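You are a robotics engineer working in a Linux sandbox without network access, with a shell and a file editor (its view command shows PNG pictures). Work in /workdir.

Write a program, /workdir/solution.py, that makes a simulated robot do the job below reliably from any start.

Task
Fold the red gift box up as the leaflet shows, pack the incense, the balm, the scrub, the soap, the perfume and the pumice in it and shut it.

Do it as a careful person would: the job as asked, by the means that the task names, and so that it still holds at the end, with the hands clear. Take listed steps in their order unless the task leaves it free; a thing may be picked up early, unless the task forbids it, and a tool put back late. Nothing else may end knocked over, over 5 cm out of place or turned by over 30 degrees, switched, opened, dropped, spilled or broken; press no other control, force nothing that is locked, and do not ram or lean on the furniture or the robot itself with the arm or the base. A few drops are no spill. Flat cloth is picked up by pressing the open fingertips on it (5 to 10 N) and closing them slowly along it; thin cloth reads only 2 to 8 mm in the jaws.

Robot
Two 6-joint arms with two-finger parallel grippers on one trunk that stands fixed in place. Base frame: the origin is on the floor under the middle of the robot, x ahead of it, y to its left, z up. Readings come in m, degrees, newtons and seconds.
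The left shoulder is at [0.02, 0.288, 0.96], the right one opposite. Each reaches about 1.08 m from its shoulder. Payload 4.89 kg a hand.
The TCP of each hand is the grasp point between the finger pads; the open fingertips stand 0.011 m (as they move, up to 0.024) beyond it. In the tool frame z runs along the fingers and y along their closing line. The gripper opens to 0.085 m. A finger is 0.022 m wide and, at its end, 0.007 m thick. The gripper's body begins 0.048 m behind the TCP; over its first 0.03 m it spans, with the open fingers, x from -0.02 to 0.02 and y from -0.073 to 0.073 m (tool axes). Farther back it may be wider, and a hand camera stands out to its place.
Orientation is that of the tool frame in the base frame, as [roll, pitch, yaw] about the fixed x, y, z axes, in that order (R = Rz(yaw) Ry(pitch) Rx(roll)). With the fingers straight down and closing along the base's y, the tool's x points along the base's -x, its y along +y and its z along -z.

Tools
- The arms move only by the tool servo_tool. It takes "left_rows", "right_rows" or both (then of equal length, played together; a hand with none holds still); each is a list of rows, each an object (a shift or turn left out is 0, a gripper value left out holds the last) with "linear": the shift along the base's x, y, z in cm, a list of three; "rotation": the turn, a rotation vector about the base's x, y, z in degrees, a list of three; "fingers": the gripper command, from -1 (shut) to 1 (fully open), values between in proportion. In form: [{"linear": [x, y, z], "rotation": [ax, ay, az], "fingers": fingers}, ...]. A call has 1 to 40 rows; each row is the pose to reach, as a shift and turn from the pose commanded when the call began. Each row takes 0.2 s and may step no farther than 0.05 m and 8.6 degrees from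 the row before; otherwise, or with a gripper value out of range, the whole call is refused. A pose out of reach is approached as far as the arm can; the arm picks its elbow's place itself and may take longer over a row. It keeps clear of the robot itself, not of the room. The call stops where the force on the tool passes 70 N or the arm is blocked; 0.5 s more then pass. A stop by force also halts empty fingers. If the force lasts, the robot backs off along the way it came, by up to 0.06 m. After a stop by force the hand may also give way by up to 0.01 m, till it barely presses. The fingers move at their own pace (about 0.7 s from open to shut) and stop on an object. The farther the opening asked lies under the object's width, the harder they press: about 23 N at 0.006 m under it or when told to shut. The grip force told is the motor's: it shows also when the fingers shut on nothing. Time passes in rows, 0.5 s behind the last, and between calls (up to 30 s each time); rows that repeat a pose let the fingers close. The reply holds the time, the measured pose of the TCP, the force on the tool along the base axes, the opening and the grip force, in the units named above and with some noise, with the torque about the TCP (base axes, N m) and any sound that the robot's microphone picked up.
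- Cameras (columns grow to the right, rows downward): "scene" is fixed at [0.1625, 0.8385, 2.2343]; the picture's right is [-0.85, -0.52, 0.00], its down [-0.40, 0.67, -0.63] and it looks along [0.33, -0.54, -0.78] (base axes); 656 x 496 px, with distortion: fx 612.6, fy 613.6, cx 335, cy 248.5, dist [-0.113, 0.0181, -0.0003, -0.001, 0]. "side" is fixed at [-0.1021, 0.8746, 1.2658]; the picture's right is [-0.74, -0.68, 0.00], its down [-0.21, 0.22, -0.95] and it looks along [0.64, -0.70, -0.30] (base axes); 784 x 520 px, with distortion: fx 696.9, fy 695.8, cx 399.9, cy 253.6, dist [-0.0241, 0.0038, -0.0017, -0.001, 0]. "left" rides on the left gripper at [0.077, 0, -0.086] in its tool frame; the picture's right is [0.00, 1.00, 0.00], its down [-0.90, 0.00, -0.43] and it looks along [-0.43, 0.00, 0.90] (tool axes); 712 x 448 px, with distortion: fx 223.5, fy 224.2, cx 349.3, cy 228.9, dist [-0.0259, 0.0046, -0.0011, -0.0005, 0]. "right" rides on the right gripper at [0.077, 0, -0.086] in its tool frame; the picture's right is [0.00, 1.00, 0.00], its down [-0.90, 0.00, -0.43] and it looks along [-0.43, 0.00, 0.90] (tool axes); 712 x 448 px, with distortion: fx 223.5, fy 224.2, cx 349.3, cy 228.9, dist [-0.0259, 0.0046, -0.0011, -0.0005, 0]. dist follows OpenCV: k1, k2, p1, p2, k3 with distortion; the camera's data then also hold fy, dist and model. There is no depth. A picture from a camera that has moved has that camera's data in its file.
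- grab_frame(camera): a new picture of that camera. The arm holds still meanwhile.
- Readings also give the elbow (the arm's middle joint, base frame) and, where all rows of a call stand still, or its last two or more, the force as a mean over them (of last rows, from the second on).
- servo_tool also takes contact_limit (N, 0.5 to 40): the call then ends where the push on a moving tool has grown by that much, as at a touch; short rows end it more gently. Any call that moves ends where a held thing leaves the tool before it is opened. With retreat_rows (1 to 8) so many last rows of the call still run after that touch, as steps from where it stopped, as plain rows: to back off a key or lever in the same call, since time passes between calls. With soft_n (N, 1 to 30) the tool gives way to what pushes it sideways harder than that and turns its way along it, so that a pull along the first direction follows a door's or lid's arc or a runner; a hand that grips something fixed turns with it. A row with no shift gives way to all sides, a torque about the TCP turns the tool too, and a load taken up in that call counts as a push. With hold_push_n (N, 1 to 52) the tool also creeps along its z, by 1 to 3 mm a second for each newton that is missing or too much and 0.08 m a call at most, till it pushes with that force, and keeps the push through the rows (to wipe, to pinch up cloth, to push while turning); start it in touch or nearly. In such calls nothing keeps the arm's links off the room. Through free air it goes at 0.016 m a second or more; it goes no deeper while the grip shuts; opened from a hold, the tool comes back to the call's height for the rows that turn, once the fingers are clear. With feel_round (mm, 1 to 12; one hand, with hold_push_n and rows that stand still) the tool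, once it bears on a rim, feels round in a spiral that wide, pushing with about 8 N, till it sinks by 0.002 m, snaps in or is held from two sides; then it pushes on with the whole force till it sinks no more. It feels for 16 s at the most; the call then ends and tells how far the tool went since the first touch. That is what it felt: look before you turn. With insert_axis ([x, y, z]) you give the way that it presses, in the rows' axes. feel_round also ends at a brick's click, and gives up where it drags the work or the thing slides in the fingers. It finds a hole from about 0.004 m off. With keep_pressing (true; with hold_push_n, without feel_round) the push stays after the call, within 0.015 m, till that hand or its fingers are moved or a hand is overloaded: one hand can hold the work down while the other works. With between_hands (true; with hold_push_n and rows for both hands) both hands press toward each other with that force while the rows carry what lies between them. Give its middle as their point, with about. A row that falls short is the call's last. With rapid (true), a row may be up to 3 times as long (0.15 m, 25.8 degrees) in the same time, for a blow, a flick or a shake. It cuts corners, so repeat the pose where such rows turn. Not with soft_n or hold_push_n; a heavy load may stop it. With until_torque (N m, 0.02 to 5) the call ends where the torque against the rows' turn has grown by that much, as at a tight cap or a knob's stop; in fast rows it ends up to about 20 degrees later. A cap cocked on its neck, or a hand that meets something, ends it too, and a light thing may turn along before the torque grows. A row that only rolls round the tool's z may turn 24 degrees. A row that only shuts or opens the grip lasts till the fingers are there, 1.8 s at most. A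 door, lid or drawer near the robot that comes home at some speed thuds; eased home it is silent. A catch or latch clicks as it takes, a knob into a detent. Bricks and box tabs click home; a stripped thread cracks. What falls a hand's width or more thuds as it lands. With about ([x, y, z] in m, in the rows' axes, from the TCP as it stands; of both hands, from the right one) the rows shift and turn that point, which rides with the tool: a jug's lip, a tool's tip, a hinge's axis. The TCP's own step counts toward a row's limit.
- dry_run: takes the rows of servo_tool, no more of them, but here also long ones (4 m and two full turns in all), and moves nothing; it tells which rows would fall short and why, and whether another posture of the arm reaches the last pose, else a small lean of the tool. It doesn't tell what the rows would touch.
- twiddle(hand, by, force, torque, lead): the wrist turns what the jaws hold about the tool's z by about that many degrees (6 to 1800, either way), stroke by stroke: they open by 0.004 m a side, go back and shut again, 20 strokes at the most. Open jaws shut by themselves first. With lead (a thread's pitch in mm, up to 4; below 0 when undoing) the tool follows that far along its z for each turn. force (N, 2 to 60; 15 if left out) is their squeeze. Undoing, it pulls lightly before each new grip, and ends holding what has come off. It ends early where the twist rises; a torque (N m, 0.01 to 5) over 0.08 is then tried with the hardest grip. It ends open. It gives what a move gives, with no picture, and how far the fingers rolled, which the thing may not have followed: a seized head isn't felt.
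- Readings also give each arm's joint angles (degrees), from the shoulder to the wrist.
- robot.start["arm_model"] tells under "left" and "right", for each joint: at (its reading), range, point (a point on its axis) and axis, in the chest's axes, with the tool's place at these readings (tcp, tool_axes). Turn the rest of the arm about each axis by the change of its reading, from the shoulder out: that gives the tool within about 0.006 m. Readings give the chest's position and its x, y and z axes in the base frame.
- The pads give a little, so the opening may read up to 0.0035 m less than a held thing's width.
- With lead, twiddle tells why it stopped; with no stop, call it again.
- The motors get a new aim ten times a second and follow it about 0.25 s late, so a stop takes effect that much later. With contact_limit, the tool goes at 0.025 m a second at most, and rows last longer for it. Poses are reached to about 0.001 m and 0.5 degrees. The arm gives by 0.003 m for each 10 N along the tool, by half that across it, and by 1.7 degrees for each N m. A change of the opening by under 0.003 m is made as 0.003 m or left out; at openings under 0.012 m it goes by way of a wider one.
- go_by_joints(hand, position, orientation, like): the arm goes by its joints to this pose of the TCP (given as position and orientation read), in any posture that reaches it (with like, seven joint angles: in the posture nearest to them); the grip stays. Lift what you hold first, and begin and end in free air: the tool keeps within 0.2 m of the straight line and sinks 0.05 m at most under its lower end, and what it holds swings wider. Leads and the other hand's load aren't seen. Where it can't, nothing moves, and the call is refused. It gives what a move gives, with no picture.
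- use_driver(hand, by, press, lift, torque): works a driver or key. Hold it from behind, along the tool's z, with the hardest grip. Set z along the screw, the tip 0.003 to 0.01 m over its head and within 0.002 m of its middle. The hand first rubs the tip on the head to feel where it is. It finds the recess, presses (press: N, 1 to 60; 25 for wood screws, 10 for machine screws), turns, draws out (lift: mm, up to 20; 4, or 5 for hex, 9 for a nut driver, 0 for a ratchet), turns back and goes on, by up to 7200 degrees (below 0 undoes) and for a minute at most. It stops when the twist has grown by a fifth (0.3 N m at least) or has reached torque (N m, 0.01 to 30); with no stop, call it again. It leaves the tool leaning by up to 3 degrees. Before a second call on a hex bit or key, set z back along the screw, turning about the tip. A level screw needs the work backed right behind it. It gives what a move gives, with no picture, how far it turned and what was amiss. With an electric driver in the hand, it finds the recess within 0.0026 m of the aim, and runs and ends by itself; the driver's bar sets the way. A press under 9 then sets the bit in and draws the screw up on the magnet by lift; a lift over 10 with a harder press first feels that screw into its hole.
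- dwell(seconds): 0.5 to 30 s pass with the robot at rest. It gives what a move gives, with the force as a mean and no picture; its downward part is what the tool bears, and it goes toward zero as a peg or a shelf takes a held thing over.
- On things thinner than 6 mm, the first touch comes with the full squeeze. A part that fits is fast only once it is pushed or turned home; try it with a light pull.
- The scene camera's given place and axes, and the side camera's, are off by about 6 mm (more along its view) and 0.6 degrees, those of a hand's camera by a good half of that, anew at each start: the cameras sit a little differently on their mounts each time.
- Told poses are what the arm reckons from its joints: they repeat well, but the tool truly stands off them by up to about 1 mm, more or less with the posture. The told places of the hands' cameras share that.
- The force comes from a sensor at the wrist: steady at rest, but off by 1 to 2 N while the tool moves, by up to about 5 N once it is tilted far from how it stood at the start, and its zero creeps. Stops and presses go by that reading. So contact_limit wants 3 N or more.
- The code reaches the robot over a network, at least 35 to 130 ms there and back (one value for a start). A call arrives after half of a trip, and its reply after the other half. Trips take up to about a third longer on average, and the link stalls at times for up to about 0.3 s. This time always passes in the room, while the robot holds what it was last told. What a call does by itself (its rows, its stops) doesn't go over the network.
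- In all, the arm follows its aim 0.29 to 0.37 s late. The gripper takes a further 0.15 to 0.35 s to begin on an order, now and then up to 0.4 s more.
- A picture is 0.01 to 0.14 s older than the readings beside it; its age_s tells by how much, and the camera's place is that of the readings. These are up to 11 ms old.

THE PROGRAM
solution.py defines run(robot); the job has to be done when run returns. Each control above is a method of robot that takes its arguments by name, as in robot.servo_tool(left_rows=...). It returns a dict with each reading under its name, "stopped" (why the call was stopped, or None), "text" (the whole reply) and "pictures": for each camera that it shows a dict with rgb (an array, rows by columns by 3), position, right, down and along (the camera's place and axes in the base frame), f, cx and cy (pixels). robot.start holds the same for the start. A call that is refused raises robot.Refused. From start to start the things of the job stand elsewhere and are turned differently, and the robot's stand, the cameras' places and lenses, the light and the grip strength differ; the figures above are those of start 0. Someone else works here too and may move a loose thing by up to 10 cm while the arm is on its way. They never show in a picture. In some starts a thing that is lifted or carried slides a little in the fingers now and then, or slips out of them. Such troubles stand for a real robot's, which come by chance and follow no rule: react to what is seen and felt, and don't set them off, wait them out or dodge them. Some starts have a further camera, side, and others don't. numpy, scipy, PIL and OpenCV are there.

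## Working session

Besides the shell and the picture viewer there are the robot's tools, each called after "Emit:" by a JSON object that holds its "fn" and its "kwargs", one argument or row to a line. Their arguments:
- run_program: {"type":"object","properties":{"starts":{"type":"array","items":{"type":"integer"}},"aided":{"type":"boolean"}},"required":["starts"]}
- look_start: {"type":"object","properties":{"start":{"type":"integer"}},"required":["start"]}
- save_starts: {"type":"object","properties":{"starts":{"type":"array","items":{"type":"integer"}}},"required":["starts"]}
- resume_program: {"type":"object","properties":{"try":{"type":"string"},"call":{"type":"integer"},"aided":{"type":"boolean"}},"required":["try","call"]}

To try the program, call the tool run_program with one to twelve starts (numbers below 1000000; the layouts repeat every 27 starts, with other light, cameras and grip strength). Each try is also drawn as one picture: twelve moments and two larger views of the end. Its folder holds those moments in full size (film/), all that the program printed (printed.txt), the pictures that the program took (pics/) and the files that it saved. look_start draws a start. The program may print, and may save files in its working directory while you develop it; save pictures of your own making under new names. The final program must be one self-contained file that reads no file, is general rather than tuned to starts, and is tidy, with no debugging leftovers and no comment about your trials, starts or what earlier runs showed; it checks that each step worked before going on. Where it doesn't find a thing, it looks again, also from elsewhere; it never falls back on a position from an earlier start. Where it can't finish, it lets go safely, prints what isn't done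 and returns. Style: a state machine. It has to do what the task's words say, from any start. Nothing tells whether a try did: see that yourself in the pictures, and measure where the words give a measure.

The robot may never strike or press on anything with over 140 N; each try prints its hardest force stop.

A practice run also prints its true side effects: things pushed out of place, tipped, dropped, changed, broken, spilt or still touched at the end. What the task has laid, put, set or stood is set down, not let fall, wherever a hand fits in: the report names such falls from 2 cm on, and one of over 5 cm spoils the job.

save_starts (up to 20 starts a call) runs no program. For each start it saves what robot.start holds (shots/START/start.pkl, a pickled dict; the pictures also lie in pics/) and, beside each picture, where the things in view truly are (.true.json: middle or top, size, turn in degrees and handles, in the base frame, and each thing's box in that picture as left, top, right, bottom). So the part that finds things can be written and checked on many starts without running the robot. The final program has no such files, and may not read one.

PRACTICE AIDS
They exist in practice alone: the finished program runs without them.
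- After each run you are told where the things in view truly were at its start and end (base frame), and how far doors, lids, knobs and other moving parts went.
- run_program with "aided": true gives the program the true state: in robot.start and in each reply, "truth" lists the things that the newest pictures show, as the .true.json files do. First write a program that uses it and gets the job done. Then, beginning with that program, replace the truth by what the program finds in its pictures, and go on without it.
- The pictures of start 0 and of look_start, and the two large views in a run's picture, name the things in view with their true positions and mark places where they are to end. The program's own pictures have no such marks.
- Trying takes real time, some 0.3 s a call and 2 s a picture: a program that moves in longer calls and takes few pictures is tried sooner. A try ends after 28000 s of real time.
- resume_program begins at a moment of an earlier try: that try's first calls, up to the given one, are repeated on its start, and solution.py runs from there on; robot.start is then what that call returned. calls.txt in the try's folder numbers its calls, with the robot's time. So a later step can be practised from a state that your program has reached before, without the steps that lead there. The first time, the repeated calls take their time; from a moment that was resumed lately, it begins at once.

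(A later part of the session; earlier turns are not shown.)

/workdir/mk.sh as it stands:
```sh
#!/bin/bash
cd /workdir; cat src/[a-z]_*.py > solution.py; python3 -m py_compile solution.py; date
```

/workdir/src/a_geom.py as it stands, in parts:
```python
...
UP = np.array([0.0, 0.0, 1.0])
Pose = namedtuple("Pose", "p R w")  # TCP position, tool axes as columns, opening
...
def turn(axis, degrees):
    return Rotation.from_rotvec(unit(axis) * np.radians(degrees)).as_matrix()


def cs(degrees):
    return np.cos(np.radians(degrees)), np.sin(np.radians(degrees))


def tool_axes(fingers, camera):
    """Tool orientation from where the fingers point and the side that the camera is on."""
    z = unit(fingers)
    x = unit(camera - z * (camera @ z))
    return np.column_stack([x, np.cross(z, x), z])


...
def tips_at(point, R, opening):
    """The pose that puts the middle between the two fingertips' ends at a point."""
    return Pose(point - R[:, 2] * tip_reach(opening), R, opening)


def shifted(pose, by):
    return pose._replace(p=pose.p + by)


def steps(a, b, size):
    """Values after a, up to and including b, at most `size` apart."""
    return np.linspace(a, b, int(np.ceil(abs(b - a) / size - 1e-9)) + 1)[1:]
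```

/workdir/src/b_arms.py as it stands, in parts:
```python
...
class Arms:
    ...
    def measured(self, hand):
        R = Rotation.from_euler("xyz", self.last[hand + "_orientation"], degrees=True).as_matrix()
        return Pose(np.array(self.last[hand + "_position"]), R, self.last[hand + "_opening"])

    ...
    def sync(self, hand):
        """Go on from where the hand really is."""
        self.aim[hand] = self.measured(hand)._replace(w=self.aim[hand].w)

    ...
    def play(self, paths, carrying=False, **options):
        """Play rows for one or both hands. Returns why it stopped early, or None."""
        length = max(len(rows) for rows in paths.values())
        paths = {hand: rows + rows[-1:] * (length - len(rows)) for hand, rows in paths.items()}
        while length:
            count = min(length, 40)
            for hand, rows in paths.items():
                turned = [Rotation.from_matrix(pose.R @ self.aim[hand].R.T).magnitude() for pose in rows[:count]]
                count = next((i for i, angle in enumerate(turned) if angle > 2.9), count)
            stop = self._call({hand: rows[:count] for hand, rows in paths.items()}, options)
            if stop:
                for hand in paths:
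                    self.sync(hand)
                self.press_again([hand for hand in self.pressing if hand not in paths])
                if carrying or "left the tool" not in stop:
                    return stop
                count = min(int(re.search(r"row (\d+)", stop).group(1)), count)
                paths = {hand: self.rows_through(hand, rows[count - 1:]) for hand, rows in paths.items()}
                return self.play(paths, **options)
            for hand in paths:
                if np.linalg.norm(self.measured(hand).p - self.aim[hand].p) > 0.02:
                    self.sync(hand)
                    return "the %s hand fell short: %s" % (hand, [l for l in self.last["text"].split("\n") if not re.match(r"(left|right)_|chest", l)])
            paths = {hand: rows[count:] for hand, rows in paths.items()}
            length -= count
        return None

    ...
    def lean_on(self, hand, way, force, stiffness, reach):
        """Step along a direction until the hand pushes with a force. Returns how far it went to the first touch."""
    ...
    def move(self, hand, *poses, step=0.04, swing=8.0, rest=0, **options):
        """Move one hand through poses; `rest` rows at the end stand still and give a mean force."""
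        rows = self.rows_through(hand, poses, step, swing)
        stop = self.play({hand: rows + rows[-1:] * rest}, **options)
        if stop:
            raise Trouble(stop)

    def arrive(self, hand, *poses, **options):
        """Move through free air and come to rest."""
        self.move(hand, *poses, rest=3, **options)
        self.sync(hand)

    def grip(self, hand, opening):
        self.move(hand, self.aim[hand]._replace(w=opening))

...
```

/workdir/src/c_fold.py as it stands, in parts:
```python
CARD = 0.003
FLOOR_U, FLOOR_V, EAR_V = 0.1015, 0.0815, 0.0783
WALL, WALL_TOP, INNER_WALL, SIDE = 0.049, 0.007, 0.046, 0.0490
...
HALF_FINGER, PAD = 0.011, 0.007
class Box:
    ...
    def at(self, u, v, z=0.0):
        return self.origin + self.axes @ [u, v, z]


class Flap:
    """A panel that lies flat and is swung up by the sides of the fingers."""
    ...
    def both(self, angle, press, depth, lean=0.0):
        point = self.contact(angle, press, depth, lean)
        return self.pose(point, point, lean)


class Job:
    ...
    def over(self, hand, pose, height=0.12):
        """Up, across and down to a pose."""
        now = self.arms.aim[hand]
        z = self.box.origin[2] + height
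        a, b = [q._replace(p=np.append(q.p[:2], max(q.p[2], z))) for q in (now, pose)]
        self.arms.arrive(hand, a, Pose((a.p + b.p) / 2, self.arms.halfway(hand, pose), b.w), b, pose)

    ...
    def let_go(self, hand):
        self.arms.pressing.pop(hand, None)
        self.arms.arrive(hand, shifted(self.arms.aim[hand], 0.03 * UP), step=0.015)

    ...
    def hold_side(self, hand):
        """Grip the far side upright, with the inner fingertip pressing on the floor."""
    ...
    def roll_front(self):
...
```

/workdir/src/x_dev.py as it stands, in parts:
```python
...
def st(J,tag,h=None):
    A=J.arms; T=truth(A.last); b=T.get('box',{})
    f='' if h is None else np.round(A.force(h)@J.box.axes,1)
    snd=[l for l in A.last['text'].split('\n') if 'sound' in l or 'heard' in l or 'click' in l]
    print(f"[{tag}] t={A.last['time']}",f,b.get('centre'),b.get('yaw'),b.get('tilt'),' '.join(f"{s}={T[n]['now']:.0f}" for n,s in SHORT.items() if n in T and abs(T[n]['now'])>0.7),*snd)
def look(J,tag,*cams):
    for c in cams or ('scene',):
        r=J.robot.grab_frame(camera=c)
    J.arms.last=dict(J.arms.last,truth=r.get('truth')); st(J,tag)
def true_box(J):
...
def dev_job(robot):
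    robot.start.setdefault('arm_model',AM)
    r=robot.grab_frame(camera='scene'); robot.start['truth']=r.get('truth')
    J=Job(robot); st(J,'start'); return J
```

```bash
cd /workdir && cat src/c_fold.py src/x_dev.py src/z_run.py
```

```text
CARD = 0.003
FLOOR_U, FLOOR_V, EAR_V = 0.1015, 0.0815, 0.0783
WALL, WALL_TOP, INNER_WALL, SIDE = 0.049, 0.007, 0.046, 0.0490
LID_V, FLAP_V, WING_U, WING, FLAP = 0.1305, 0.2835, 0.097, 0.0395, 0.0405
HALF_FINGER, PAD = 0.011, 0.007


class Box:
    """The floor panel's frame on the table: U points to the robot, V to the lid."""

    def __init__(self, origin, V):
        self.origin, self.V = origin, V
        self.U = np.cross(V, UP) * np.sign(-V[1])
        self.axes = np.column_stack([self.U, V, UP])

    def at(self, u, v, z=0.0):
        return self.origin + self.axes @ [u, v, z]


class Flap:
    """A panel that lies flat and is swung up by the sides of the fingers."""

    def __init__(self, hinge, out, length, along, camera, opening=0.05):
        self.hinge, self.out, self.length, self.along, self.camera = hinge, out, length, along, camera
        self.opening = opening

    def contact(self, angle, press, depth, lean=0.0):
        """Where a fingertip's leading corner goes: (outward, up) from the hinge."""
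        c, s = cs(angle)
        edge = np.array([self.length * c + CARD / 2 * s, self.length * s - CARD / 2 * c])
        c, s = cs(min(90 - lean, angle) * 0 + max(90 - lean, angle))
        return edge - depth * np.array([c, s]) + press * np.array([-s, c])

    def pose(self, first, second, lean=0.0):
        half = self.along * (self.opening + PAD) / 2
        a = self.hinge + half + self.out * first[0] + UP * first[1]
        b = self.hinge - half + self.out * second[0] + UP * second[1]
        c, s = cs(lean)
        across = unit(np.cross(b - a, UP * c + self.out * s))
        across *= np.sign(across @ self.out)
        down = np.cross(across, unit(b - a))
        R = tool_axes(down * -np.sign(down[2]), across * np.sign(self.camera @ self.out))
        return tips_at((a + b) / 2 + across * HALF_FINGER, R, self.opening)

    def both(self, angle, press, depth, lean=0.0):
        point = self.contact(angle, press, depth, lean)
        return self.pose(point, point, lean)


class Job:
    def __init__(self, robot):
        self.robot, self.arms = robot, Arms(robot)
        self.box = true_box(self)
        self.front, self.back = ("left", "right") if self.box.V[1] < 0 else ("right", "left")

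    def park(self, hand):
        side = 1 if hand == "left" else -1
        self.over(hand, Pose(np.array([0.62, 0.36 * side, 0.92]), tool_axes(-UP, np.array([-1.0, 0, 0])), self.arms.aim[hand].w))

    def over(self, hand, pose, height=0.12):
        """Up, across and down to a pose."""
        now = self.arms.aim[hand]
        z = self.box.origin[2] + height
        a, b = [q._replace(p=np.append(q.p[:2], max(q.p[2], z))) for q in (now, pose)]
        self.arms.arrive(hand, a, Pose((a.p + b.p) / 2, self.arms.halfway(hand, pose), b.w), b, pose)

    def press(self, hand, force, stiffness):
        arms = self.arms
        if not arms.touch(hand, -0.016 * UP):
            raise Trouble("found nothing to press on")
        arms.lean_on(hand, -UP, force, stiffness, 0.006)
        arms.pressing[hand] = arms.aim[hand]
        st(self, "press", hand)

    def hold(self, hand, u, v, force, toward=0.0, lean=26.0):
        box = self.box
        c, s = cs(lean)
        along = box.V * (1 if hand == self.back else -1)
        away = along * cs(toward)[0] + box.U * cs(toward)[1]
        R = tool_axes(-UP * c - away * s, box.U * cs(toward)[0] - along * cs(toward)[1])
        self.over(hand, tips_at(box.at(u, v, CARD + 0.008) + (UP * s - away * c) * PAD, R, 0.0))
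        self.press(hand, force, 2100)

    def let_go(self, hand):
        self.arms.pressing.pop(hand, None)
        self.arms.arrive(hand, shifted(self.arms.aim[hand], 0.03 * UP), step=0.015)

    def drag(self, goal):
        box, arms = self.box, self.arms
        spots = {self.front: (0.0, -0.11), self.back: (0.0, 0.24)}
        R = tool_axes(-UP, box.U)
        for hand, (u, v) in spots.items():
            self.over(hand, tips_at(box.at(u, v, CARD + 0.008), R, 0.0))
            self.press(hand, 9, 3300)
        spin = np.degrees(np.arctan2(np.cross(box.V, goal.V)[2], box.V @ goal.V))
        way = max(np.linalg.norm(goal.at(*spot) - box.at(*spot)) for spot in spots.values())
        paths = {hand: [] for hand in spots}
        for t in steps(0, 1, 0.012 / max(way, 0.024)):
            for hand in spots:
                pose, R = arms.aim[hand], turn(UP, t * spin)
                paths[hand].append(Pose(box.origin + t * (goal.origin - box.origin) + R @ (pose.p - box.origin), R @ pose.R, 0.0))
        st(self, "before", self.front)
        arms.pressing.clear()
        arms.play(paths)
        st(self, "dragged", self.front)
        arms.play({hand: [shifted(arms.aim[hand], z * UP) for z in (0.005, 0.02, 0.05)] for hand in spots})

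    def lift_flat(self, hand, flap, press):
        """Get a finger below the edge of a flap that lies on the table."""
        arms = self.arms
        above = flap.pose(flap.contact(0, -0.007, -0.006), flap.contact(0, -0.013, -0.006))
        self.over(hand, above)
        arms.move(hand, shifted(above, -0.0055 * UP), rest=3)
        lower = 0.0005 - arms.lean_on(hand, -UP, 5, 3300, 0.005)
        arms.move(hand, shifted(above, (lower - 0.0057) * UP), shifted(above, (lower - 0.0057) * UP - 0.005 * flap.out), rest=3)
        st(self, "table", hand)
        outward = 0.002 - arms.lean_on(hand, -flap.out, 8, 3300, 0.010)
        st(self, "edge %.4f %.4f" % (lower, outward), hand)
        flap.hinge = flap.hinge + UP * lower + flap.out * outward
        lift = np.degrees(0.0062 / flap.length)
        edge = lambda angle, by: flap.contact(angle, by, 0)
        path = [flap.pose(edge(0, by), edge(0, by - 0.006)) for by in (press, press)]
        path += [flap.pose(edge(angle, press), edge(0, press - 0.006)) for angle in steps(0, lift, lift / 3)]
        arms.move(hand, *path, rest=2)
        st(self, "A", hand)
        path = [flap.pose(edge(lift, press), edge(0, by)) for by in steps(press - 0.006, press, 0.002)]
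        path += [flap.pose(edge(lift, by), edge(0, press)) for by in steps(press, press - 0.006, 0.002)]
        for angle in steps(lift, 4 * lift, lift / 2):
            lag = 0.006 * (4 - angle / lift) / 3
            path.append(flap.pose(flap.contact(angle, press - lag, 0.006 - lag), flap.contact(angle, press, 0.006)))
        arms.move(hand, *path, rest=2)
        st(self, "lifted", hand)
        return 4 * lift

    def swing(self, hand, flap, start, goal, press, depth=0.006, lean=(0, 0)):
        size = np.degrees(0.005 / flap.length)
        pose = lambda angle, press: flap.both(angle, press, np.interp(angle, [60, 100], [depth, 0.010]), np.interp(angle, [0, 100], lean))
        self.arms.move(hand, *[pose(angle, np.interp(angle, [30, 60], [press, 0.002])) for angle in steps(start, goal, size)], rest=2)
        st(self, "swung", hand)
        path = [pose(angle, 0) for angle in steps(goal, 0.57 * (goal - 9) - 6, 2 * size)]
        self.arms.arrive(hand, *path, shifted(path[-1], 0.008 * flap.out + 0.015 * UP))
        st(self, "left", hand)

    def fold_overhang(self, hand, flap, goal):
        self.over(hand, shifted(flap.both(0, 0, 0.012, 50), 0.022 * flap.out))
        self.arms.move(hand, flap.both(0, 0, 0.012, 50), step=0.008)
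        self.swing(hand, flap, 0, goal, 0.001, 0.012, (50, 25))

    def fold_sides(self):
        hand = self.front
        self.hold(self.back, 0.03, 0.0, 25, toward=35, lean=30)
        self.box = box = true_box(self)
        flap = Flap(box.at(-FLOOR_U, -0.035, CARD / 2), -box.U, SIDE, -box.V, box.U)
        self.swing(hand, flap, self.lift_flat(hand, flap, 0.0025), 150, 0.0025)
        self.let_go(self.back)
        self.park(hand)
        self.hold(self.back, -0.02, 0.02, 25)
        self.fold_overhang(hand, Flap(box.at(FLOOR_U, -0.03, CARD / 2), box.U, SIDE, -box.V, box.U, 0.0), 150)
        self.let_go(self.back)

    def fold_ear(self, hand, su, sv):
        box, arms = self.box, self.arms
        c, s = cs(8)
        axis, inward = UP * c + su * box.U * s, UP * s - su * box.U * c
        hinge = box.at(su * FLOOR_U, sv * EAR_V, 0.007)

        def pose(angle):
            c, s = cs(angle)
            ear, behind = sv * box.V * c + inward * s, sv * box.V * s - inward * c
            R = tool_axes(-axis, behind + 0.25 * sv * box.V * (angle < 5))
            return tips_at(hinge + 0.036 * ear + (HALF_FINGER + CARD / 2) * behind, R, 0.0)
        self.over(hand, shifted(pose(0), 0.034 * su * box.U))
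        arms.move(hand, pose(0), step=0.008)
        for a in (0, 45, 90, 135):
            arms.move(hand, *[pose(angle) for angle in steps(a, min(a + 45, 170), 7.6)], rest=2)
            st(self, "ear %d" % (a + 45), hand)
        arms.move(hand, *[pose(angle) for angle in steps(170, 80, 7.6)])
        arms.arrive(hand, *[shifted(pose(80), 0.015 * sv * box.V + z * UP) for z in (0, 0.06)])
        st(self, "ear left", hand)

    def fold_ears(self):
        for hand, holder, sv in ((self.back, self.front, 1), (self.front, self.back, -1)):
            self.park(hand)
            self.hold(holder, 0.0, -sv * 0.105, 20)
            look(self, "ears")
            self.box = true_box(self)
            for su in (-1, 1):
                self.fold_ear(hand, su, sv)
            self.let_go(holder)

    def raise_front(self):
        self.park(self.front)
        self.hold(self.back, 0.0, 0.03, 25)
        look(self, "front")
        self.box = box = true_box(self)
        flap = Flap(box.at(0, -FLOOR_V, CARD / 2), -box.V, WALL + WALL_TOP + INNER_WALL, box.U, -box.V)
        self.swing(self.front, flap, self.lift_flat(self.front, flap, 0.002), 96, 0.002)

    def hold_side(self, hand):
        """Grip the far side upright, with the inner fingertip pressing on the floor."""
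        box, arms = self.box, self.arms
        c, s = cs(25)
        R = turn(box.V, 2 * np.sign(np.cross(box.V, UP) @ box.U)) @ tool_axes(-UP * c - box.V * s, box.V)
        pose = lambda u, opening: tips_at(box.at(u, 0.02, CARD + 0.008 + HALF_FINGER * s), R, opening)
        self.over(hand, pose(-FLOOR_U - 0.002, 0.055))
        arms.arrive(hand, pose(-FLOOR_U + 0.0005, 0.0))
        st(self, "side gripped %.4f" % arms.measured(hand).w, hand)
        arms.lean_on(hand, -UP, 16, 2500, 0.006)
        arms.pressing[hand] = arms.aim[hand]
        st(self, "side held %.4f" % arms.measured(hand).w, hand)

    def roll_front(self):
        box, arms, hand = self.box, self.arms, self.front
        opening = 0.042
        wall = Flap(box.at(-0.056, -FLOOR_V, CARD / 2), -box.V, WALL + WALL_TOP + INNER_WALL, box.U, -box.V, opening)
        top = Flap(wall.hinge + WALL * UP, -box.V, WALL_TOP + INNER_WALL, box.U, -box.V, opening)
        self.over(hand, wall.both(22, 0, 0.010), height=0.14)
        arms.move(hand, *[wall.both(angle, 0.001, 0.010) for angle in steps(22, 90, 4)], rest=2)
        st(self, "wall", hand)
        for a in (90, 118, 146):
            arms.move(hand, *[top.both(angle, 0.002, 0.010) for angle in steps(a, a + 28, 5)], rest=2)
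            st(self, "roll %d" % (a + 28), hand)
        start = arms.aim[hand]
        pivot = start.p + box.U * (opening + PAD) / 2 + 0.007 * box.V
        sense = np.sign(np.cross(box.U, box.V)[2])
        turned = lambda R: Pose(pivot + R @ (start.p - pivot), R @ start.R, opening)
        arms.move(hand, *[turned(turn(UP, sense * angle)) for angle in steps(0, 90, 7.5)], rest=2)
        st(self, "turned", hand)
        print((arms.aim[hand].p - box.origin) @ box.axes)
        u = (arms.aim[hand].p - box.origin) @ box.U
        pose = lambda outer, z, opening: tips_at(box.at(u, outer + opening / 2, z), arms.aim[hand].R, opening)
        for z in (0.035, 0.022, 0.012):
            arms.move(hand, pose(-FLOOR_V - 0.006, z, opening), step=0.004, rest=2)
            st(self, "down %.3f" % z, hand)
        for outer, z, w in ((0.002, 0.014, 0.030), (0.002, 0.016, 0.020), (0.002, 0.018, 0.011), (-0.0034, 0.019, 0.0), (-0.0034, 0.014, 0.0), (-0.0034, 0.009, 0.0), (-0.0034, 0.004, 0.0), (-0.0034, -0.001, 0.0), (-0.0034, -0.005, 0.0)):
            arms.move(hand, pose(-FLOOR_V - outer, z, w), step=0.004, rest=4)
            st(self, "z %.3f w %.4f" % (z, arms.measured(hand).w), hand)
        arms.move(hand, arms.measured(hand)._replace(w=0.0), step=0.004, rest=2)
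        st(self, "eased", hand)
        arms.grip(hand, 0.03)
        st(self, "open", hand)
        arms.arrive(hand, shifted(arms.aim[hand], 0.08 * UP))
        st(self, "up", hand)
        look(self, "front", "side", hand)


np.set_printoptions(precision=4,suppress=True,linewidth=200)
SHORT={'right side':'rs','left side':'ls','right front ear':'rfe','left front ear':'lfe','right back ear':'rbe','left back ear':'lbe','front wall':'fw','wall top':'wt','inner wall':'iw','back wall':'bw','lid':'lid','lid flap':'flap','right lid wing':'rw','left lid wing':'lw'}
PIV={'right side':(.1015,0),'left side':(-.1015,0),'right front ear':(.1266,-.0783),'left front ear':(-.1266,-.0783),'right back ear':(.1266,.0783),'left back ear':(-.1266,.0783),'front wall':(0,-.0815),'wall top':(0,-.1306),'inner wall':(0,-.1374),'back wall':(0,.0815),'lid':(0,.1305),'lid flap':(0,.2835),'right lid wing':(.097,.2072),'left lid wing':(-.097,.2072)}
def truth(r):
    t=r.get('truth') or []
    if isinstance(t,dict): t=t.get('things',t)
    return {x['name'].replace('red gift box ','').replace('red gift ',''):x for x in t}
def st(J,tag,h=None):
    A=J.arms; T=truth(A.last); b=T.get('box',{})
    f='' if h is None else np.round(A.force(h)@J.box.axes,1)
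    snd=[l for l in A.last['text'].split('\n') if 'sound' in l or 'heard' in l or 'click' in l]
    print(f"[{tag}] t={A.last['time']}",f,b.get('centre'),b.get('yaw'),b.get('tilt'),' '.join(f"{s}={T[n]['now']:.0f}" for n,s in SHORT.items() if n in T and abs(T[n]['now'])>0.7),*snd)
def look(J,tag,*cams):
    for c in cams or ('scene',):
        r=J.robot.grab_frame(camera=c)
    J.arms.last=dict(J.arms.last,truth=r.get('truth')); st(J,tag)
def true_box(J):
    T=truth(J.arms.last); b=T['box']; a=np.radians(b['yaw']); c=np.array(b['centre'][:2])
    P=[(0,0)]+[PIV[n] for n in PIV if n in T and T[n]['pivot'][2]<0.7445]; Q=[c]+[T[n]['pivot'][:2] for n in PIV if n in T and T[n]['pivot'][2]<0.7445]
    P=np.array(P);Q=np.array(Q)
    def res(x):
        R=turn(UP,np.degrees(x[2]))[:2,:2]
        return np.r_[(P@R.T+x[:2]-Q).ravel(),0.06*(x[2]-a)]
    x=least_squares(res,np.r_[c,a]).x
    return Box(np.array([x[0],x[1],0.74]),turn(UP,np.degrees(x[2]))[:,1])
AM={'left': {'at': [1.19, 1.97, 0.0, 97.28, 99.3, 89.98, 1.2], 'range': [[-170.0, 170.0], [-95.0, 112.0], [0.0, 0.0], [2.0, 164.0], [-66.0, 273.0], [-170.0, 170.0], [-175.0, 175.0]], 'point': [[0.06, 0.42, 0.0], [0.0571, 0.282, 0.0], [0.0571, 0.282, 0.0], [0.0745, 0.4127, 0.4247], [0.4613, 0.4046, 0.3617], [0.4587, 0.2777, 0.3617], [0.5587, 0.2756, 0.2618]], 'axis': [[0.0, 0.0, -1.0], [0.0208, 0.9998, 0.0], [0.0, 0.0, 0.0], [0.0208, 0.9998, 0.0], [-0.0208, -0.9998, 0.0], [0.9998, -0.0208, 0.0007], [-0.0007, 0.0003, 1.0]], 'slides': [False, False, False, False, False, False, False], 'tcp': [0.5588, 0.2755, 0.1197], 'tool_axes': [[-1.0, -0.0002, -0.0007], [-0.0002, 1.0, -0.0003], [0.0007, -0.0003, -1.0]]}, 'right': {'at': [-0.52, 5.32, 0.0, 108.55, 113.84, 90.04, -0.48], 'range': [[-170.0, 170.0], [-95.0, 112.0], [0.0, 0.0], [2.0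, 164.0], [-66.0, 273.0], [-170.0, 170.0], [-175.0, 175.0]], 'point': [[0.06, -0.42, 0.0], [0.0613, -0.282, 0.0], [0.0613, -0.282, 0.0], [0.0995, -0.4134, 0.4232], [0.4579, -0.4166, 0.2645], [0.4591, -0.2897, 0.2645], [0.559, -0.2906, 0.1644]], 'axis': [[0.0, 0.0, 1.0], [0.0092, 1.0, 0.0], [0.0, 0.0, 0.0], [0.0092, 1.0, 0.0], [-0.0092, -1.0, 0.0], [-1.0, 0.0092, 0.0007], [-0.0007, -0.0007, -1.0]], 'slides': [False, False, False, False, False, False, False], 'tcp': [0.5589, -0.2907, 0.0224], 'tool_axes': [[-1.0, 0.0008, 0.0007], [0.0008, 1.0, -0.0007], [-0.0007, -0.0007, -1.0]]}}
def dev_job(robot):
    robot.start.setdefault('arm_model',AM)
    r=robot.grab_frame(camera='scene'); robot.start['truth']=r.get('truth')
    J=Job(robot); st(J,'start'); return J


def run(robot):
    J=dev_job(robot)
    J.let_go(J.back)
    J.hold_side(J.back)
    look(J,'held'); J.box=true_box(J)
    J.roll_front()
```

```bash
cd /workdir && ls runs | tail -8; cat runs/021_start3/printed.txt | cut -c1-230; ls runs/021_start3/film runs/021_start3/pics; cat runs/021_start3/calls.txt | tail -30; ls dev
```

```text
014_start3
015_start3
016_start3
017_start3
018_start3
019_start3
020_start3
021_start3
[start] t=268.4  [0.699, 0.041, 0.741] -178.0 0 rs=74 ls=70 rbe=88 lbe=88 fw=44 wt=1 iw=1
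[side gripped 0.0028] t=276.8 [-1.7 -0.7  0.2] [0.698, 0.041, 0.742] -178.0 0 ls=92 rfe=88 lfe=88 lbe=88 fw=43 wt=1 iw=1
[side held 0.0028] t=279.8 [ 2.1 -0.1 14.5] [0.698, 0.041, 0.741] -178.0 0 ls=92 rfe=88 lfe=88 lbe=88 fw=43 wt=1 iw=1
[held] t=279.8  [0.698, 0.041, 0.741] -178.0 0 ls=92 rfe=88 lfe=88 lbe=88 fw=43 wt=1 iw=1
[wall] t=287.0 [-0.7 -2.1 -1.2] [0.699, 0.041, 0.741] -178.0 0 ls=92 rfe=89 lfe=90 lbe=88 fw=88 wt=4 iw=3
[roll 118] t=289.2 [-0.2 -4.6  1.6] [0.699, 0.041, 0.741] -178.0 0 ls=92 rfe=94 lfe=90 lbe=88 fw=91 wt=17 iw=13
[roll 146] t=291.4 [-1.1 -3.4  2.8] [0.699, 0.041, 0.741] -178.0 0 ls=92 rfe=103 lfe=90 lbe=88 fw=91 wt=45 iw=13
[roll 174] t=293.7 [-0.1 -3.1  5.9] [0.699, 0.041, 0.741] -178.0 0 ls=92 rfe=111 lfe=90 lbe=88 fw=90 wt=67 iw=19
[turned] t=297.1 [-0.6 -1.3  3.2] [0.699, 0.041, 0.741] -178.0 0 ls=92 rfe=110 lfe=90 lbe=88 fw=90 wt=68 iw=18
[-0.0245 -0.0672  0.0769]
[down 0.035] t=299.1 [-1.   0.7  5.8] [0.699, 0.041, 0.741] -178.0 0 ls=92 rfe=99 lfe=90 lbe=88 fw=90 wt=72 iw=45
[down 0.022] t=301.0 [-1.   1.4  5. ] [0.699, 0.041, 0.741] -178.0 0 ls=92 rfe=92 lfe=90 lbe=88 fw=89 wt=73 iw=64
[down 0.012] t=302.6 [-0.3  0.8  2. ] [0.699, 0.041, 0.741] -178.0 0 ls=92 rfe=89 lfe=90 lbe=88 fw=87 wt=74 iw=65
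[z 0.014 w 0.0304] t=304.3 [ 0.6 -2.  -0.8] [0.699, 0.041, 0.742] -178.0 0 ls=92 rfe=90 lfe=90 lbe=88 fw=89 wt=68 iw=84
[z 0.016 w 0.0212] t=306.1 [-0.8 -0.8 -4.2] [0.699, 0.041, 0.742] -178.0 0 ls=92 rfe=91 lfe=90 lbe=88 fw=90 wt=71 iw=92
[z 0.018 w 0.0128] t=308.0 [-1.7  2.1 -4.8] [0.699, 0.041, 0.742] -178.0 0 ls=92 rfe=90 lfe=90 lbe=88 fw=90 wt=70 iw=104
[z 0.019 w 0.0092] t=310.0 [-1.8 -0.8 -6.4] [0.699, 0.041, 0.742] -178.0 1 ls=92 rfe=90 lfe=90 lbe=88 fw=90 wt=70 iw=111
[z 0.014 w 0.0092] t=311.8 [ 2.1 -2.6  3. ] [0.699, 0.041, 0.741] -178.0 0 ls=92 rfe=90 lfe=90 lbe=88 fw=90 wt=69 iw=111
[z 0.009 w 0.0092] t=313.7 [ 3.6 -4.6 12.1] [0.699, 0.041, 0.741] -178.0 0 ls=92 rfe=90 lfe=90 lbe=88 fw=90 wt=69 iw=111
[z 0.004 w 0.0092] t=315.5 [ 6.9 -5.9 22.7] [0.699, 0.041, 0.741] -178.0 0 ls=92 rfe=90 lfe=90 lbe=88 fw=90 wt=69 iw=111
[z -0.001 w 0.0092] t=317.3 [ 9.9 -6.9 33. ] [0.699, 0.041, 0.741] -178.0 0 ls=92 rfe=90 lfe=90 lbe=88 fw=90 wt=69 iw=111
[z -0.005 w 0.0092] t=319.0 [ 8.4 -5.3 34.9] [0.7, 0.041, 0.741] -178.0 0 ls=92 rfe=90 lfe=90 lbe=88 fw=90 wt=70 iw=110
[eased] t=321.0 [-0.4 -0.9  0.5] [0.7, 0.041, 0.742] -178.0 0 ls=92 rfe=90 lfe=90 lbe=88 fw=90 wt=70 iw=110
[open] t=322.7 [-0.7  0.8  0.2] [0.7, 0.041, 0.741] -178.0 0 ls=92 rfe=90 lfe=90 lbe=88 fw=89 wt=65 iw=98
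[up] t=324.3 [-0.3 -0.4 -0.3] [0.699, 0.041, 0.741] -179.0 0 ls=92 rfe=88 lfe=89 lbe=88 fw=52 wt=42 iw=66
[front] t=324.3  [0.699, 0.041, 0.741] -179.0 0 rs=78 ls=92 rfe=88 lfe=89 lbe=88 fw=52 wt=42 iw=66
runs/021_start3/film:
00_265s.png
01_265s.png
02_268s.png
03_268s.png
04_280s.png
05_280s.png
06_297s.png
07_297s.png
08_314s.png
09_314s.png
10_324s.png
11_324s.png

runs/021_start3/pics:
154_scene.json
154_scene.png
160_scene.json
160_scene.png
184_side.json
184_side.png
185_left.json
185_left.png
120 268.4 s grab_frame
121 270.1 s servo_tool
122 274.8 s servo_tool
123 276.8 s servo_tool
124 278.4 s servo_tool
125 279.8 s servo_tool
126 279.9 s grab_frame
127 282.5 s servo_tool
128 287.0 s servo_tool
129 289.2 s servo_tool
130 291.4 s servo_tool
131 293.7 s servo_tool
132 297.1 s servo_tool
133 299.1 s servo_tool
134 301.0 s servo_tool
135 302.6 s servo_tool
136 304.3 s servo_tool
137 306.1 s servo_tool
138 308.0 s servo_tool
139 310.0 s servo_tool
140 311.8 s servo_tool
141 313.7 s servo_tool
142 315.5 s servo_tool
143 317.3 s servo_tool
144 319.0 s servo_tool
145 321.0 s servo_tool
146 322.7 s servo_tool
147 324.3 s servo_tool
148 324.4 s grab_frame
149 324.4 s grab_frame
a.png
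b.png
base.py
e1.py
e2.py
e3.py
e4.py
hands.py
kin.py
m1.png
m2.png
montage.py
rect.py
tru.py
```

View /workdir/runs/021_start3/film.png

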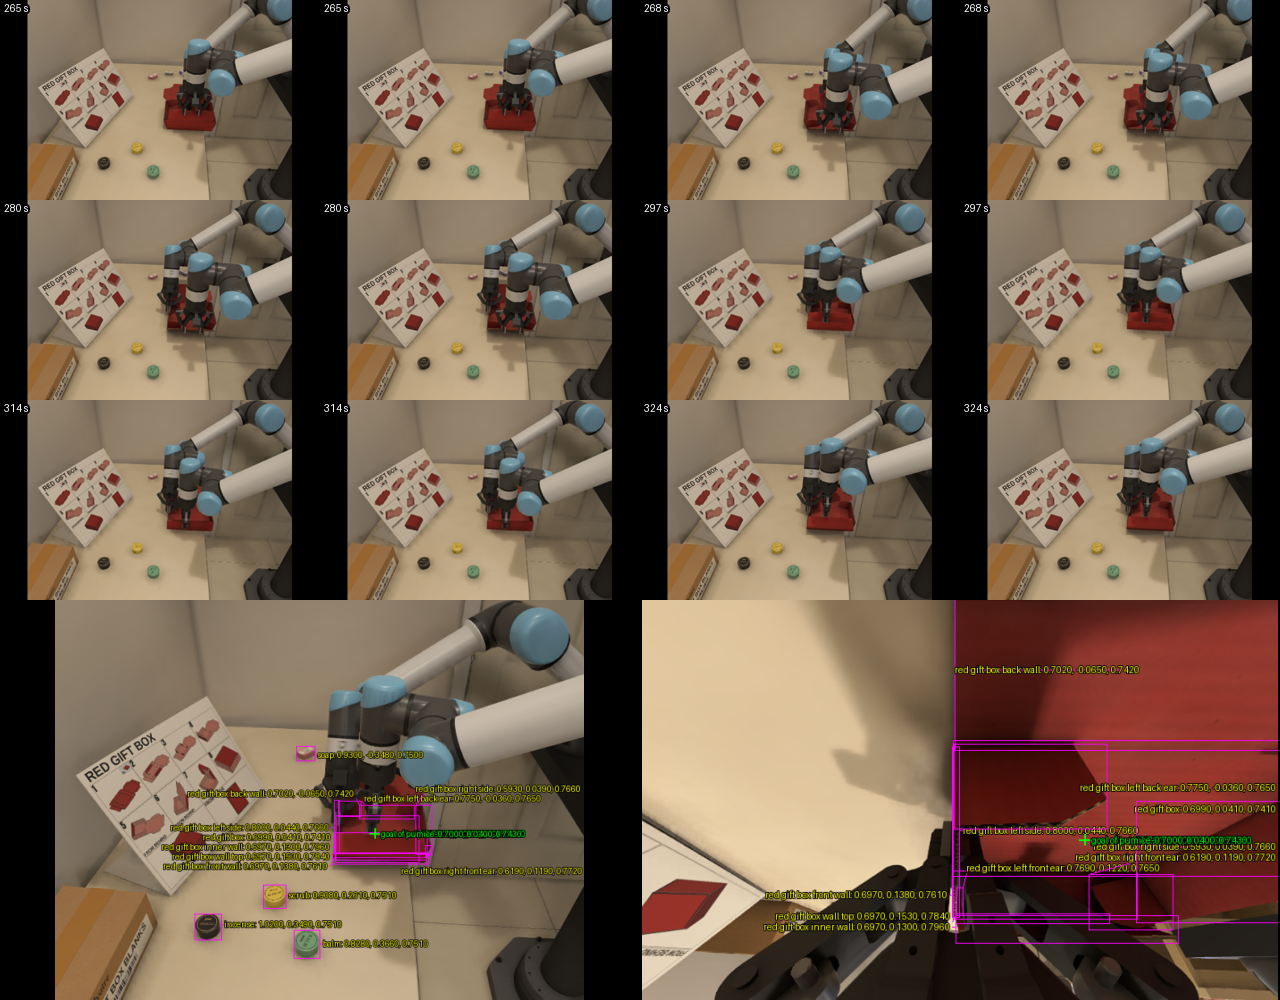

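```bash
cd /workdir && python3 - <<'E'
import re
s=open('src/c_fold.py').read()
i=s.index('    def roll_front(self):')
s=s[:i]+'''    def roll_front(self):
        box, arms, hand = self.box, self.arms, self.front
        opening = 0.042
        wall = Flap(box.at(0.005, -FLOOR_V, CARD / 2), -box.V, WALL + WALL_TOP + INNER_WALL, box.U, -box.V, opening)
        top = Flap(wall.hinge + WALL * UP, -box.V, WALL_TOP + INNER_WALL, box.U, -box.V, opening)
        self.over(hand, wall.both(22, 0, 0.010), height=0.14)
        arms.move(hand, *[wall.both(angle, 0.001, 0.010) for angle in steps(22, 90, 4)], rest=2)
        st(self, "wall", hand)
        arms.move(hand, *[top.both(angle, 0.002, 0.010) for angle in steps(90, 174, 5)], rest=2)
        st(self, "roll", hand)
        start = arms.aim[hand]
        pivot = start.p + box.U * (opening + PAD) / 2 + 0.007 * box.V
        sense = np.sign(np.cross(box.U, box.V)[2])
        turned = lambda R: Pose(pivot + R @ (start.p - pivot), R @ start.R, opening)
        arms.move(hand, *[turned(turn(UP, sense * angle)) for angle in steps(0, 90, 7.5)], rest=2)
        st(self, "turned", hand)
        u = (arms.aim[hand].p - box.origin) @ box.U
        pose = lambda outer, z, opening: tips_at(box.at(u, outer + opening / 2, z), arms.aim[hand].R, opening)
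        arms.move(hand, pose(-FLOOR_V - 0.006, 0.012, opening), step=0.004, rest=2)
        st(self, "down", hand)
        for outer, z, w in ((0.002, 0.014, 0.030), (0.002, 0.016, 0.020), (0.002, 0.018, 0.011), (-0.0034, 0.019, 0.0), (-0.0034, 0.014, 0.0)):
            arms.move(hand, pose(-FLOOR_V - outer, z, w), step=0.004, rest=4)
            st(self, "z %.3f w %.4f" % (z, arms.measured(hand).w), hand)

    def seat_tabs(self):
        box, arms, hand = self.box, self.arms, self.back
        arms.pressing.pop(hand, None)
        arms.move(hand, shifted(arms.aim[hand], 0.006 * UP)._replace(w=0.03), rest=3)
        arms.arrive(hand, shifted(arms.aim[hand], 0.07 * UP))
        st(self, "side free", hand)
        R = tool_axes(-UP * cs(25)[0] - box.V * cs(25)[1], box.V)
        ridge = tips_at(box.at(-0.075, -FLOOR_V + 0.007, 0.058), R, 0.0)
        arms.arrive(hand, shifted(ridge, 0.025 * UP), ridge)
        for force in (10, 10, 10, 10):
            arms.lean_on(hand, -UP, force, 2500, 0.008)
            st(self, "top %s" % ((arms.measured(hand).p - ridge.p) @ box.axes), hand)
        for i in range(3):
            arms.move(self.front, shifted(arms.aim[self.front], -0.004 * UP), rest=3)
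            st(self, "pull %s %s" % ((arms.measured(hand).p - ridge.p) @ box.axes, arms.force(hand)), self.front)
        arms.move(self.front, shifted(arms.aim[self.front], 0.012 * UP), rest=3)
        arms.grip(self.front, 0.02)
        st(self, "open", self.front)
        arms.arrive(self.front, shifted(arms.aim[self.front], 0.08 * UP))
        st(self, "front up", hand)
        arms.arrive(hand, shifted(arms.aim[hand], 0.05 * UP))
        st(self, "back up", hand)
        look(self, "front", "side", self.front)
'''
open('src/c_fold.py','w').write(s)
open('src/z_run.py','w').write('''

def run(robot):
    J=dev_job(robot)
    J.let_go(J.back)
    J.hold_side(J.back)
    look(J,'held'); J.box=true_box(J)
    J.roll_front()
    J.seat_tabs()
''')
E
./mk.sh
```

```text
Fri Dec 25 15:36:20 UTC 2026
```

Emit:
{"fn": "resume_program", "kwargs": {
  "try": "015_start3",
  "call": 119,
  "aided": true
}}

```text
start 3: the program crashed; ended at 327 s after 30 calls; force stops 0; side effects: gift set front is still touched; gift set roll is still touched; gift set inner is still touched; picture: runs/022_start3/film.png
truly, at the start (base frame, m): red gift box middle [0.755, 0.047, 0.741], turned -175.0 degrees; incense middle [1.02, 0.349, 0.751], turned 4.0 degrees; red gift box inside top [0.755, 0.045, 0.743], turned -175.0 degrees; balm middle [0.828, 0.366, 0.751], turned 72.0 degrees; scrub middle [0.908, 0.261, 0.751], turned 23.0 degrees; soap middle [0.93, -0.348, 0.75], turned -129.0 degrees; perfume middle [0.732, -0.415, 0.751], turned -44.0 degrees; pumice middle [0.83, -0.407, 0.749], turned -4.0 degrees; red gift box right lid wing middle [0.658, -0.173, 0.741], turned to 0.0 degrees (shut 90.0, open 0.0); red gift box lid flap middle [0.782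, -0.256, 0.741], turned to 0.0 degrees (shut 90.0, open 0.0); red gift box right back ear middle [0.639, -0.069, 0.741], turned to 0.0 degrees (shut 90.0, open 0.0); red gift box lid middle [0.773, -0.159, 0.741], turned to 0.0 degrees (shut 90.0, open 0.0); red gift box right front ear middle [0.62, 0.143, 0.741], turned to -0.0 degrees (shut 90.0, open 0.0); red gift box inner wall middle [0.741, 0.208, 0.741], turned to -0.0 degrees (shut 90.0, open 0.0); red gift box back wall middle [0.764, -0.059, 0.741], turned to -0.0 degrees (shut 90.0, open 0.0); red gift box wall top middle [0.743, 0.181, 0.741], turned to -0.0 degrees (shut 90.0, open 0.0)
truly, at the end (base frame, m): red gift box middle [0.702, 0.041, 0.742], turned -178.0 degrees; incense middle [1.02, 0.349, 0.751], turned 4.0 degrees; red gift box inside top [0.702, 0.039, 0.744], turned -178.0 degrees; balm middle [0.828, 0.366, 0.751], turned 72.0 degrees; scrub middle [0.908, 0.261, 0.751], turned 23.0 degrees; soap middle [0.93, -0.348, 0.75], turned -129.0 degrees; perfume middle [0.732, -0.415, 0.751], turned -44.0 degrees; pumice middle [0.83, -0.407, 0.749], turned -4.0 degrees; red gift box right front ear middle [0.626, 0.117, 0.767], turned to 89.6 degrees (shut 90.0, open 0.0); red gift box inner wall middle [0.699, 0.116, 0.768], turned to 106.2 degrees (shut 90.0, open 0.0); red gift box wall top middle [0.699, 0.119, 0.791], turned to 74.1 degrees (shut 90.0, open 0.0); red gift box front wall middle [0.699, 0.122, 0.766], turned to 90.0 degrees (shut 90.0, open 0.0); red gift box left front ear middle [0.77, 0.122, 0.765], turned to 89.6 degrees (shut 90.0, open 0.0); red gift box left side middle [0.802, 0.045, 0.767], turned to 91.5 degrees (shut 90.0, open 0.0); red gift box right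 side middle [0.599, 0.037, 0.767], turned to 88.5 degrees (shut 90.0, open 0.0); red gift box left back ear middle [0.778, -0.036, 0.767], turned to 87.5 degrees (shut 90.0, open 0.0)
truly, parts that move: red gift box right lid wing turns from 90 (shut) to 0 (open) degrees: 0 at the start, 0 to 0 on the way, 0 at the end; red gift box lid flap turns from 90 (shut) to 0 (open) degrees: 0 at the start, 0 to 0 on the way, 0 at the end; red gift box right back ear turns from 90 (shut) to 0 (open) degrees: 0 at the start, 0 to 88 on the way, 88 at the end; red gift box lid turns from 90 (shut) to 0 (open) degrees: 0 at the start, 0 to 0 on the way, 0 at the end; red gift box right front ear turns from 90 (shut) to 0 (open) degrees: -0 at the start, -0 to 111 on the way, 89.6 at the end; red gift box inner wall turns from 90 (shut) to 0 (open) degrees: -0 at the start, -0 to 110.7 on the way, 106.2 at the end; red gift box back wall turns from 90 (shut) to 0 (open) degrees: -0 at the start, -0 to 0.1 on the way, 0.1 at the end; red gift box wall top turns from 90 (shut) to 0 (open) degrees: -0 at the start, -0 to 74.6 on the way, 74.1 at the end
fe=88 lbe=88 fw=43 wt=1 iw=1
[wall] t=287.0 [-0.3 -1.6 -1. ] [0.699, 0.041, 0.742] -178.0 0 ls=92 rfe=89 lfe=90 lbe=88 fw=87 wt=4 iw=3
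[roll] t=291.4 [ 0.2 -3.1  5.6] [0.699, 0.041, 0.741] -178.0 0 rs=83 ls=92 rfe=111 lfe=98 lbe=88 fw=91 wt=63 iw=20
[turned] t=294.9 [-1.2 -1.   3.6] [0.699, 0.041, 0.741] -178.0 0 rs=83 ls=92 rfe=111 lfe=90 lbe=88 fw=90 wt=65 iw=19
[down] t=298.1 [0.2 0.4 3. ] [0.699, 0.041, 0.741] -178.0 0 rs=88 ls=92 rfe=90 lfe=90 lbe=88 fw=88 wt=74 iw=71
[z 0.014 w 0.0312] t=299.8 [-1.7  1.  -0.3] [0.699, 0.041, 0.741] -178.0 0 rs=88 ls=92 rfe=90 lfe=90 lbe=88 fw=88 wt=75 iw=76
[z 0.016 w 0.0204] t=301.6 [-1.6  2.1 -1.8] [0.699, 0.04, 0.742] -178.0 0 rs=88 ls=92 rfe=90 lfe=90 lbe=88 fw=88 wt=74 iw=90
[z 0.018 w 0.0136] t=303.4 [-2.1  2.7 -4. ] [0.7, 0.041, 0.742] -178.0 1 rs=88 ls=92 rfe=90 lfe=90 lbe=88 fw=89 wt=71 iw=102
[z 0.019 w 0.0092] t=305.4 [ 2.  -1.5 -4.6] [0.7, 0.041, 0.743] -178.0 1 rs=88 ls=92 rfe=90 lfe=90 lbe=88 fw=90 wt=70 iw=110
[z 0.014 w 0.0092] t=307.3 [ 3.2 -2.   0.8] [0.7, 0.041, 0.742] -178.0 0 rs=88 ls=92 rfe=90 lfe=90 lbe=88 fw=90 wt=70 iw=110
[side free] t=310.4 [-1.5 -0.6 -0.4] [0.701, 0.04, 0.742] -178.0 0 rs=88 ls=92 rfe=90 lfe=90 lbe=88 fw=90 wt=69 iw=111
[top [ 0.0001  0.0001 -0.0051]] t=316.7 [0.9 0.2 8.6] [0.701, 0.041, 0.742] -178.0 0 rs=88 ls=92 rfe=90 lfe=90 lbe=88 fw=90 wt=69 iw=111
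[top [-0.0001  0.0001 -0.0054]] t=319.6 [ 3.5  1.  17.6] [0.701, 0.041, 0.742] -178.0 0 rs=88 ls=92 rfe=90 lfe=90 lbe=88 fw=90 wt=70 iw=110
[top [-0.0004  0.0002 -0.0058]] t=322.4 [ 6.2  1.9 26.5] [0.701, 0.041, 0.742] -178.0 0 rs=88 ls=92 rfe=90 lfe=90 lbe=88 fw=90 wt=70 iw=110
Traceback (most recent call last):
  File "solution.py", line 506, in run
    J.seat_tabs()
    ~~~~~~~~~~~^^
  File "solution.py", line 453, in seat_tabs
    arms.lean_on(hand, -UP, force, 2500, 0.008)
    ~~~~~~~~~~~~^^^^^^^^^^^^^^^^^^^^^^^^^^^^^^^
  File "solution.py", line 183, in lean_on
    self.move(hand, shifted(self.aim[hand], way * step), step=0.004, rest=3)
    ~~~~~~~~~^^^^^^^^^^^^^^^^^^^^^^^^^^^^^^^^^^^^^^^^^^^^^^^^^^^^^^^^^^^^^^^
  File "solution.py", line 192, in move
    raise Trouble(stop)
<run_path>.Trouble: the right hand fell short: ['time: 326.7', "right joints allow a turn about the tool's z of: [240.0, -100.0]"]
```

```bash
cd /workdir && python3 - <<'E'
s=open('src/b_arms.py').read()
a=s.index('                if np.linalg.norm(self.measured(hand).p - self.aim[hand].p) > 0.02:')
b=s.index('            paths = {hand: rows[count:]')
s=s[:a]+'''                give = 0.012 + np.linalg.norm(self.force(hand)) / 1200
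                if np.linalg.norm(self.measured(hand).p - self.aim[hand].p) > give:
                    self.sync(hand)
                    return "the %s hand fell short" % hand
'''+s[b:]
open('src/b_arms.py','w').write(s)
E
./mk.sh
```

```text
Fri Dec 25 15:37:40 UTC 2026
```

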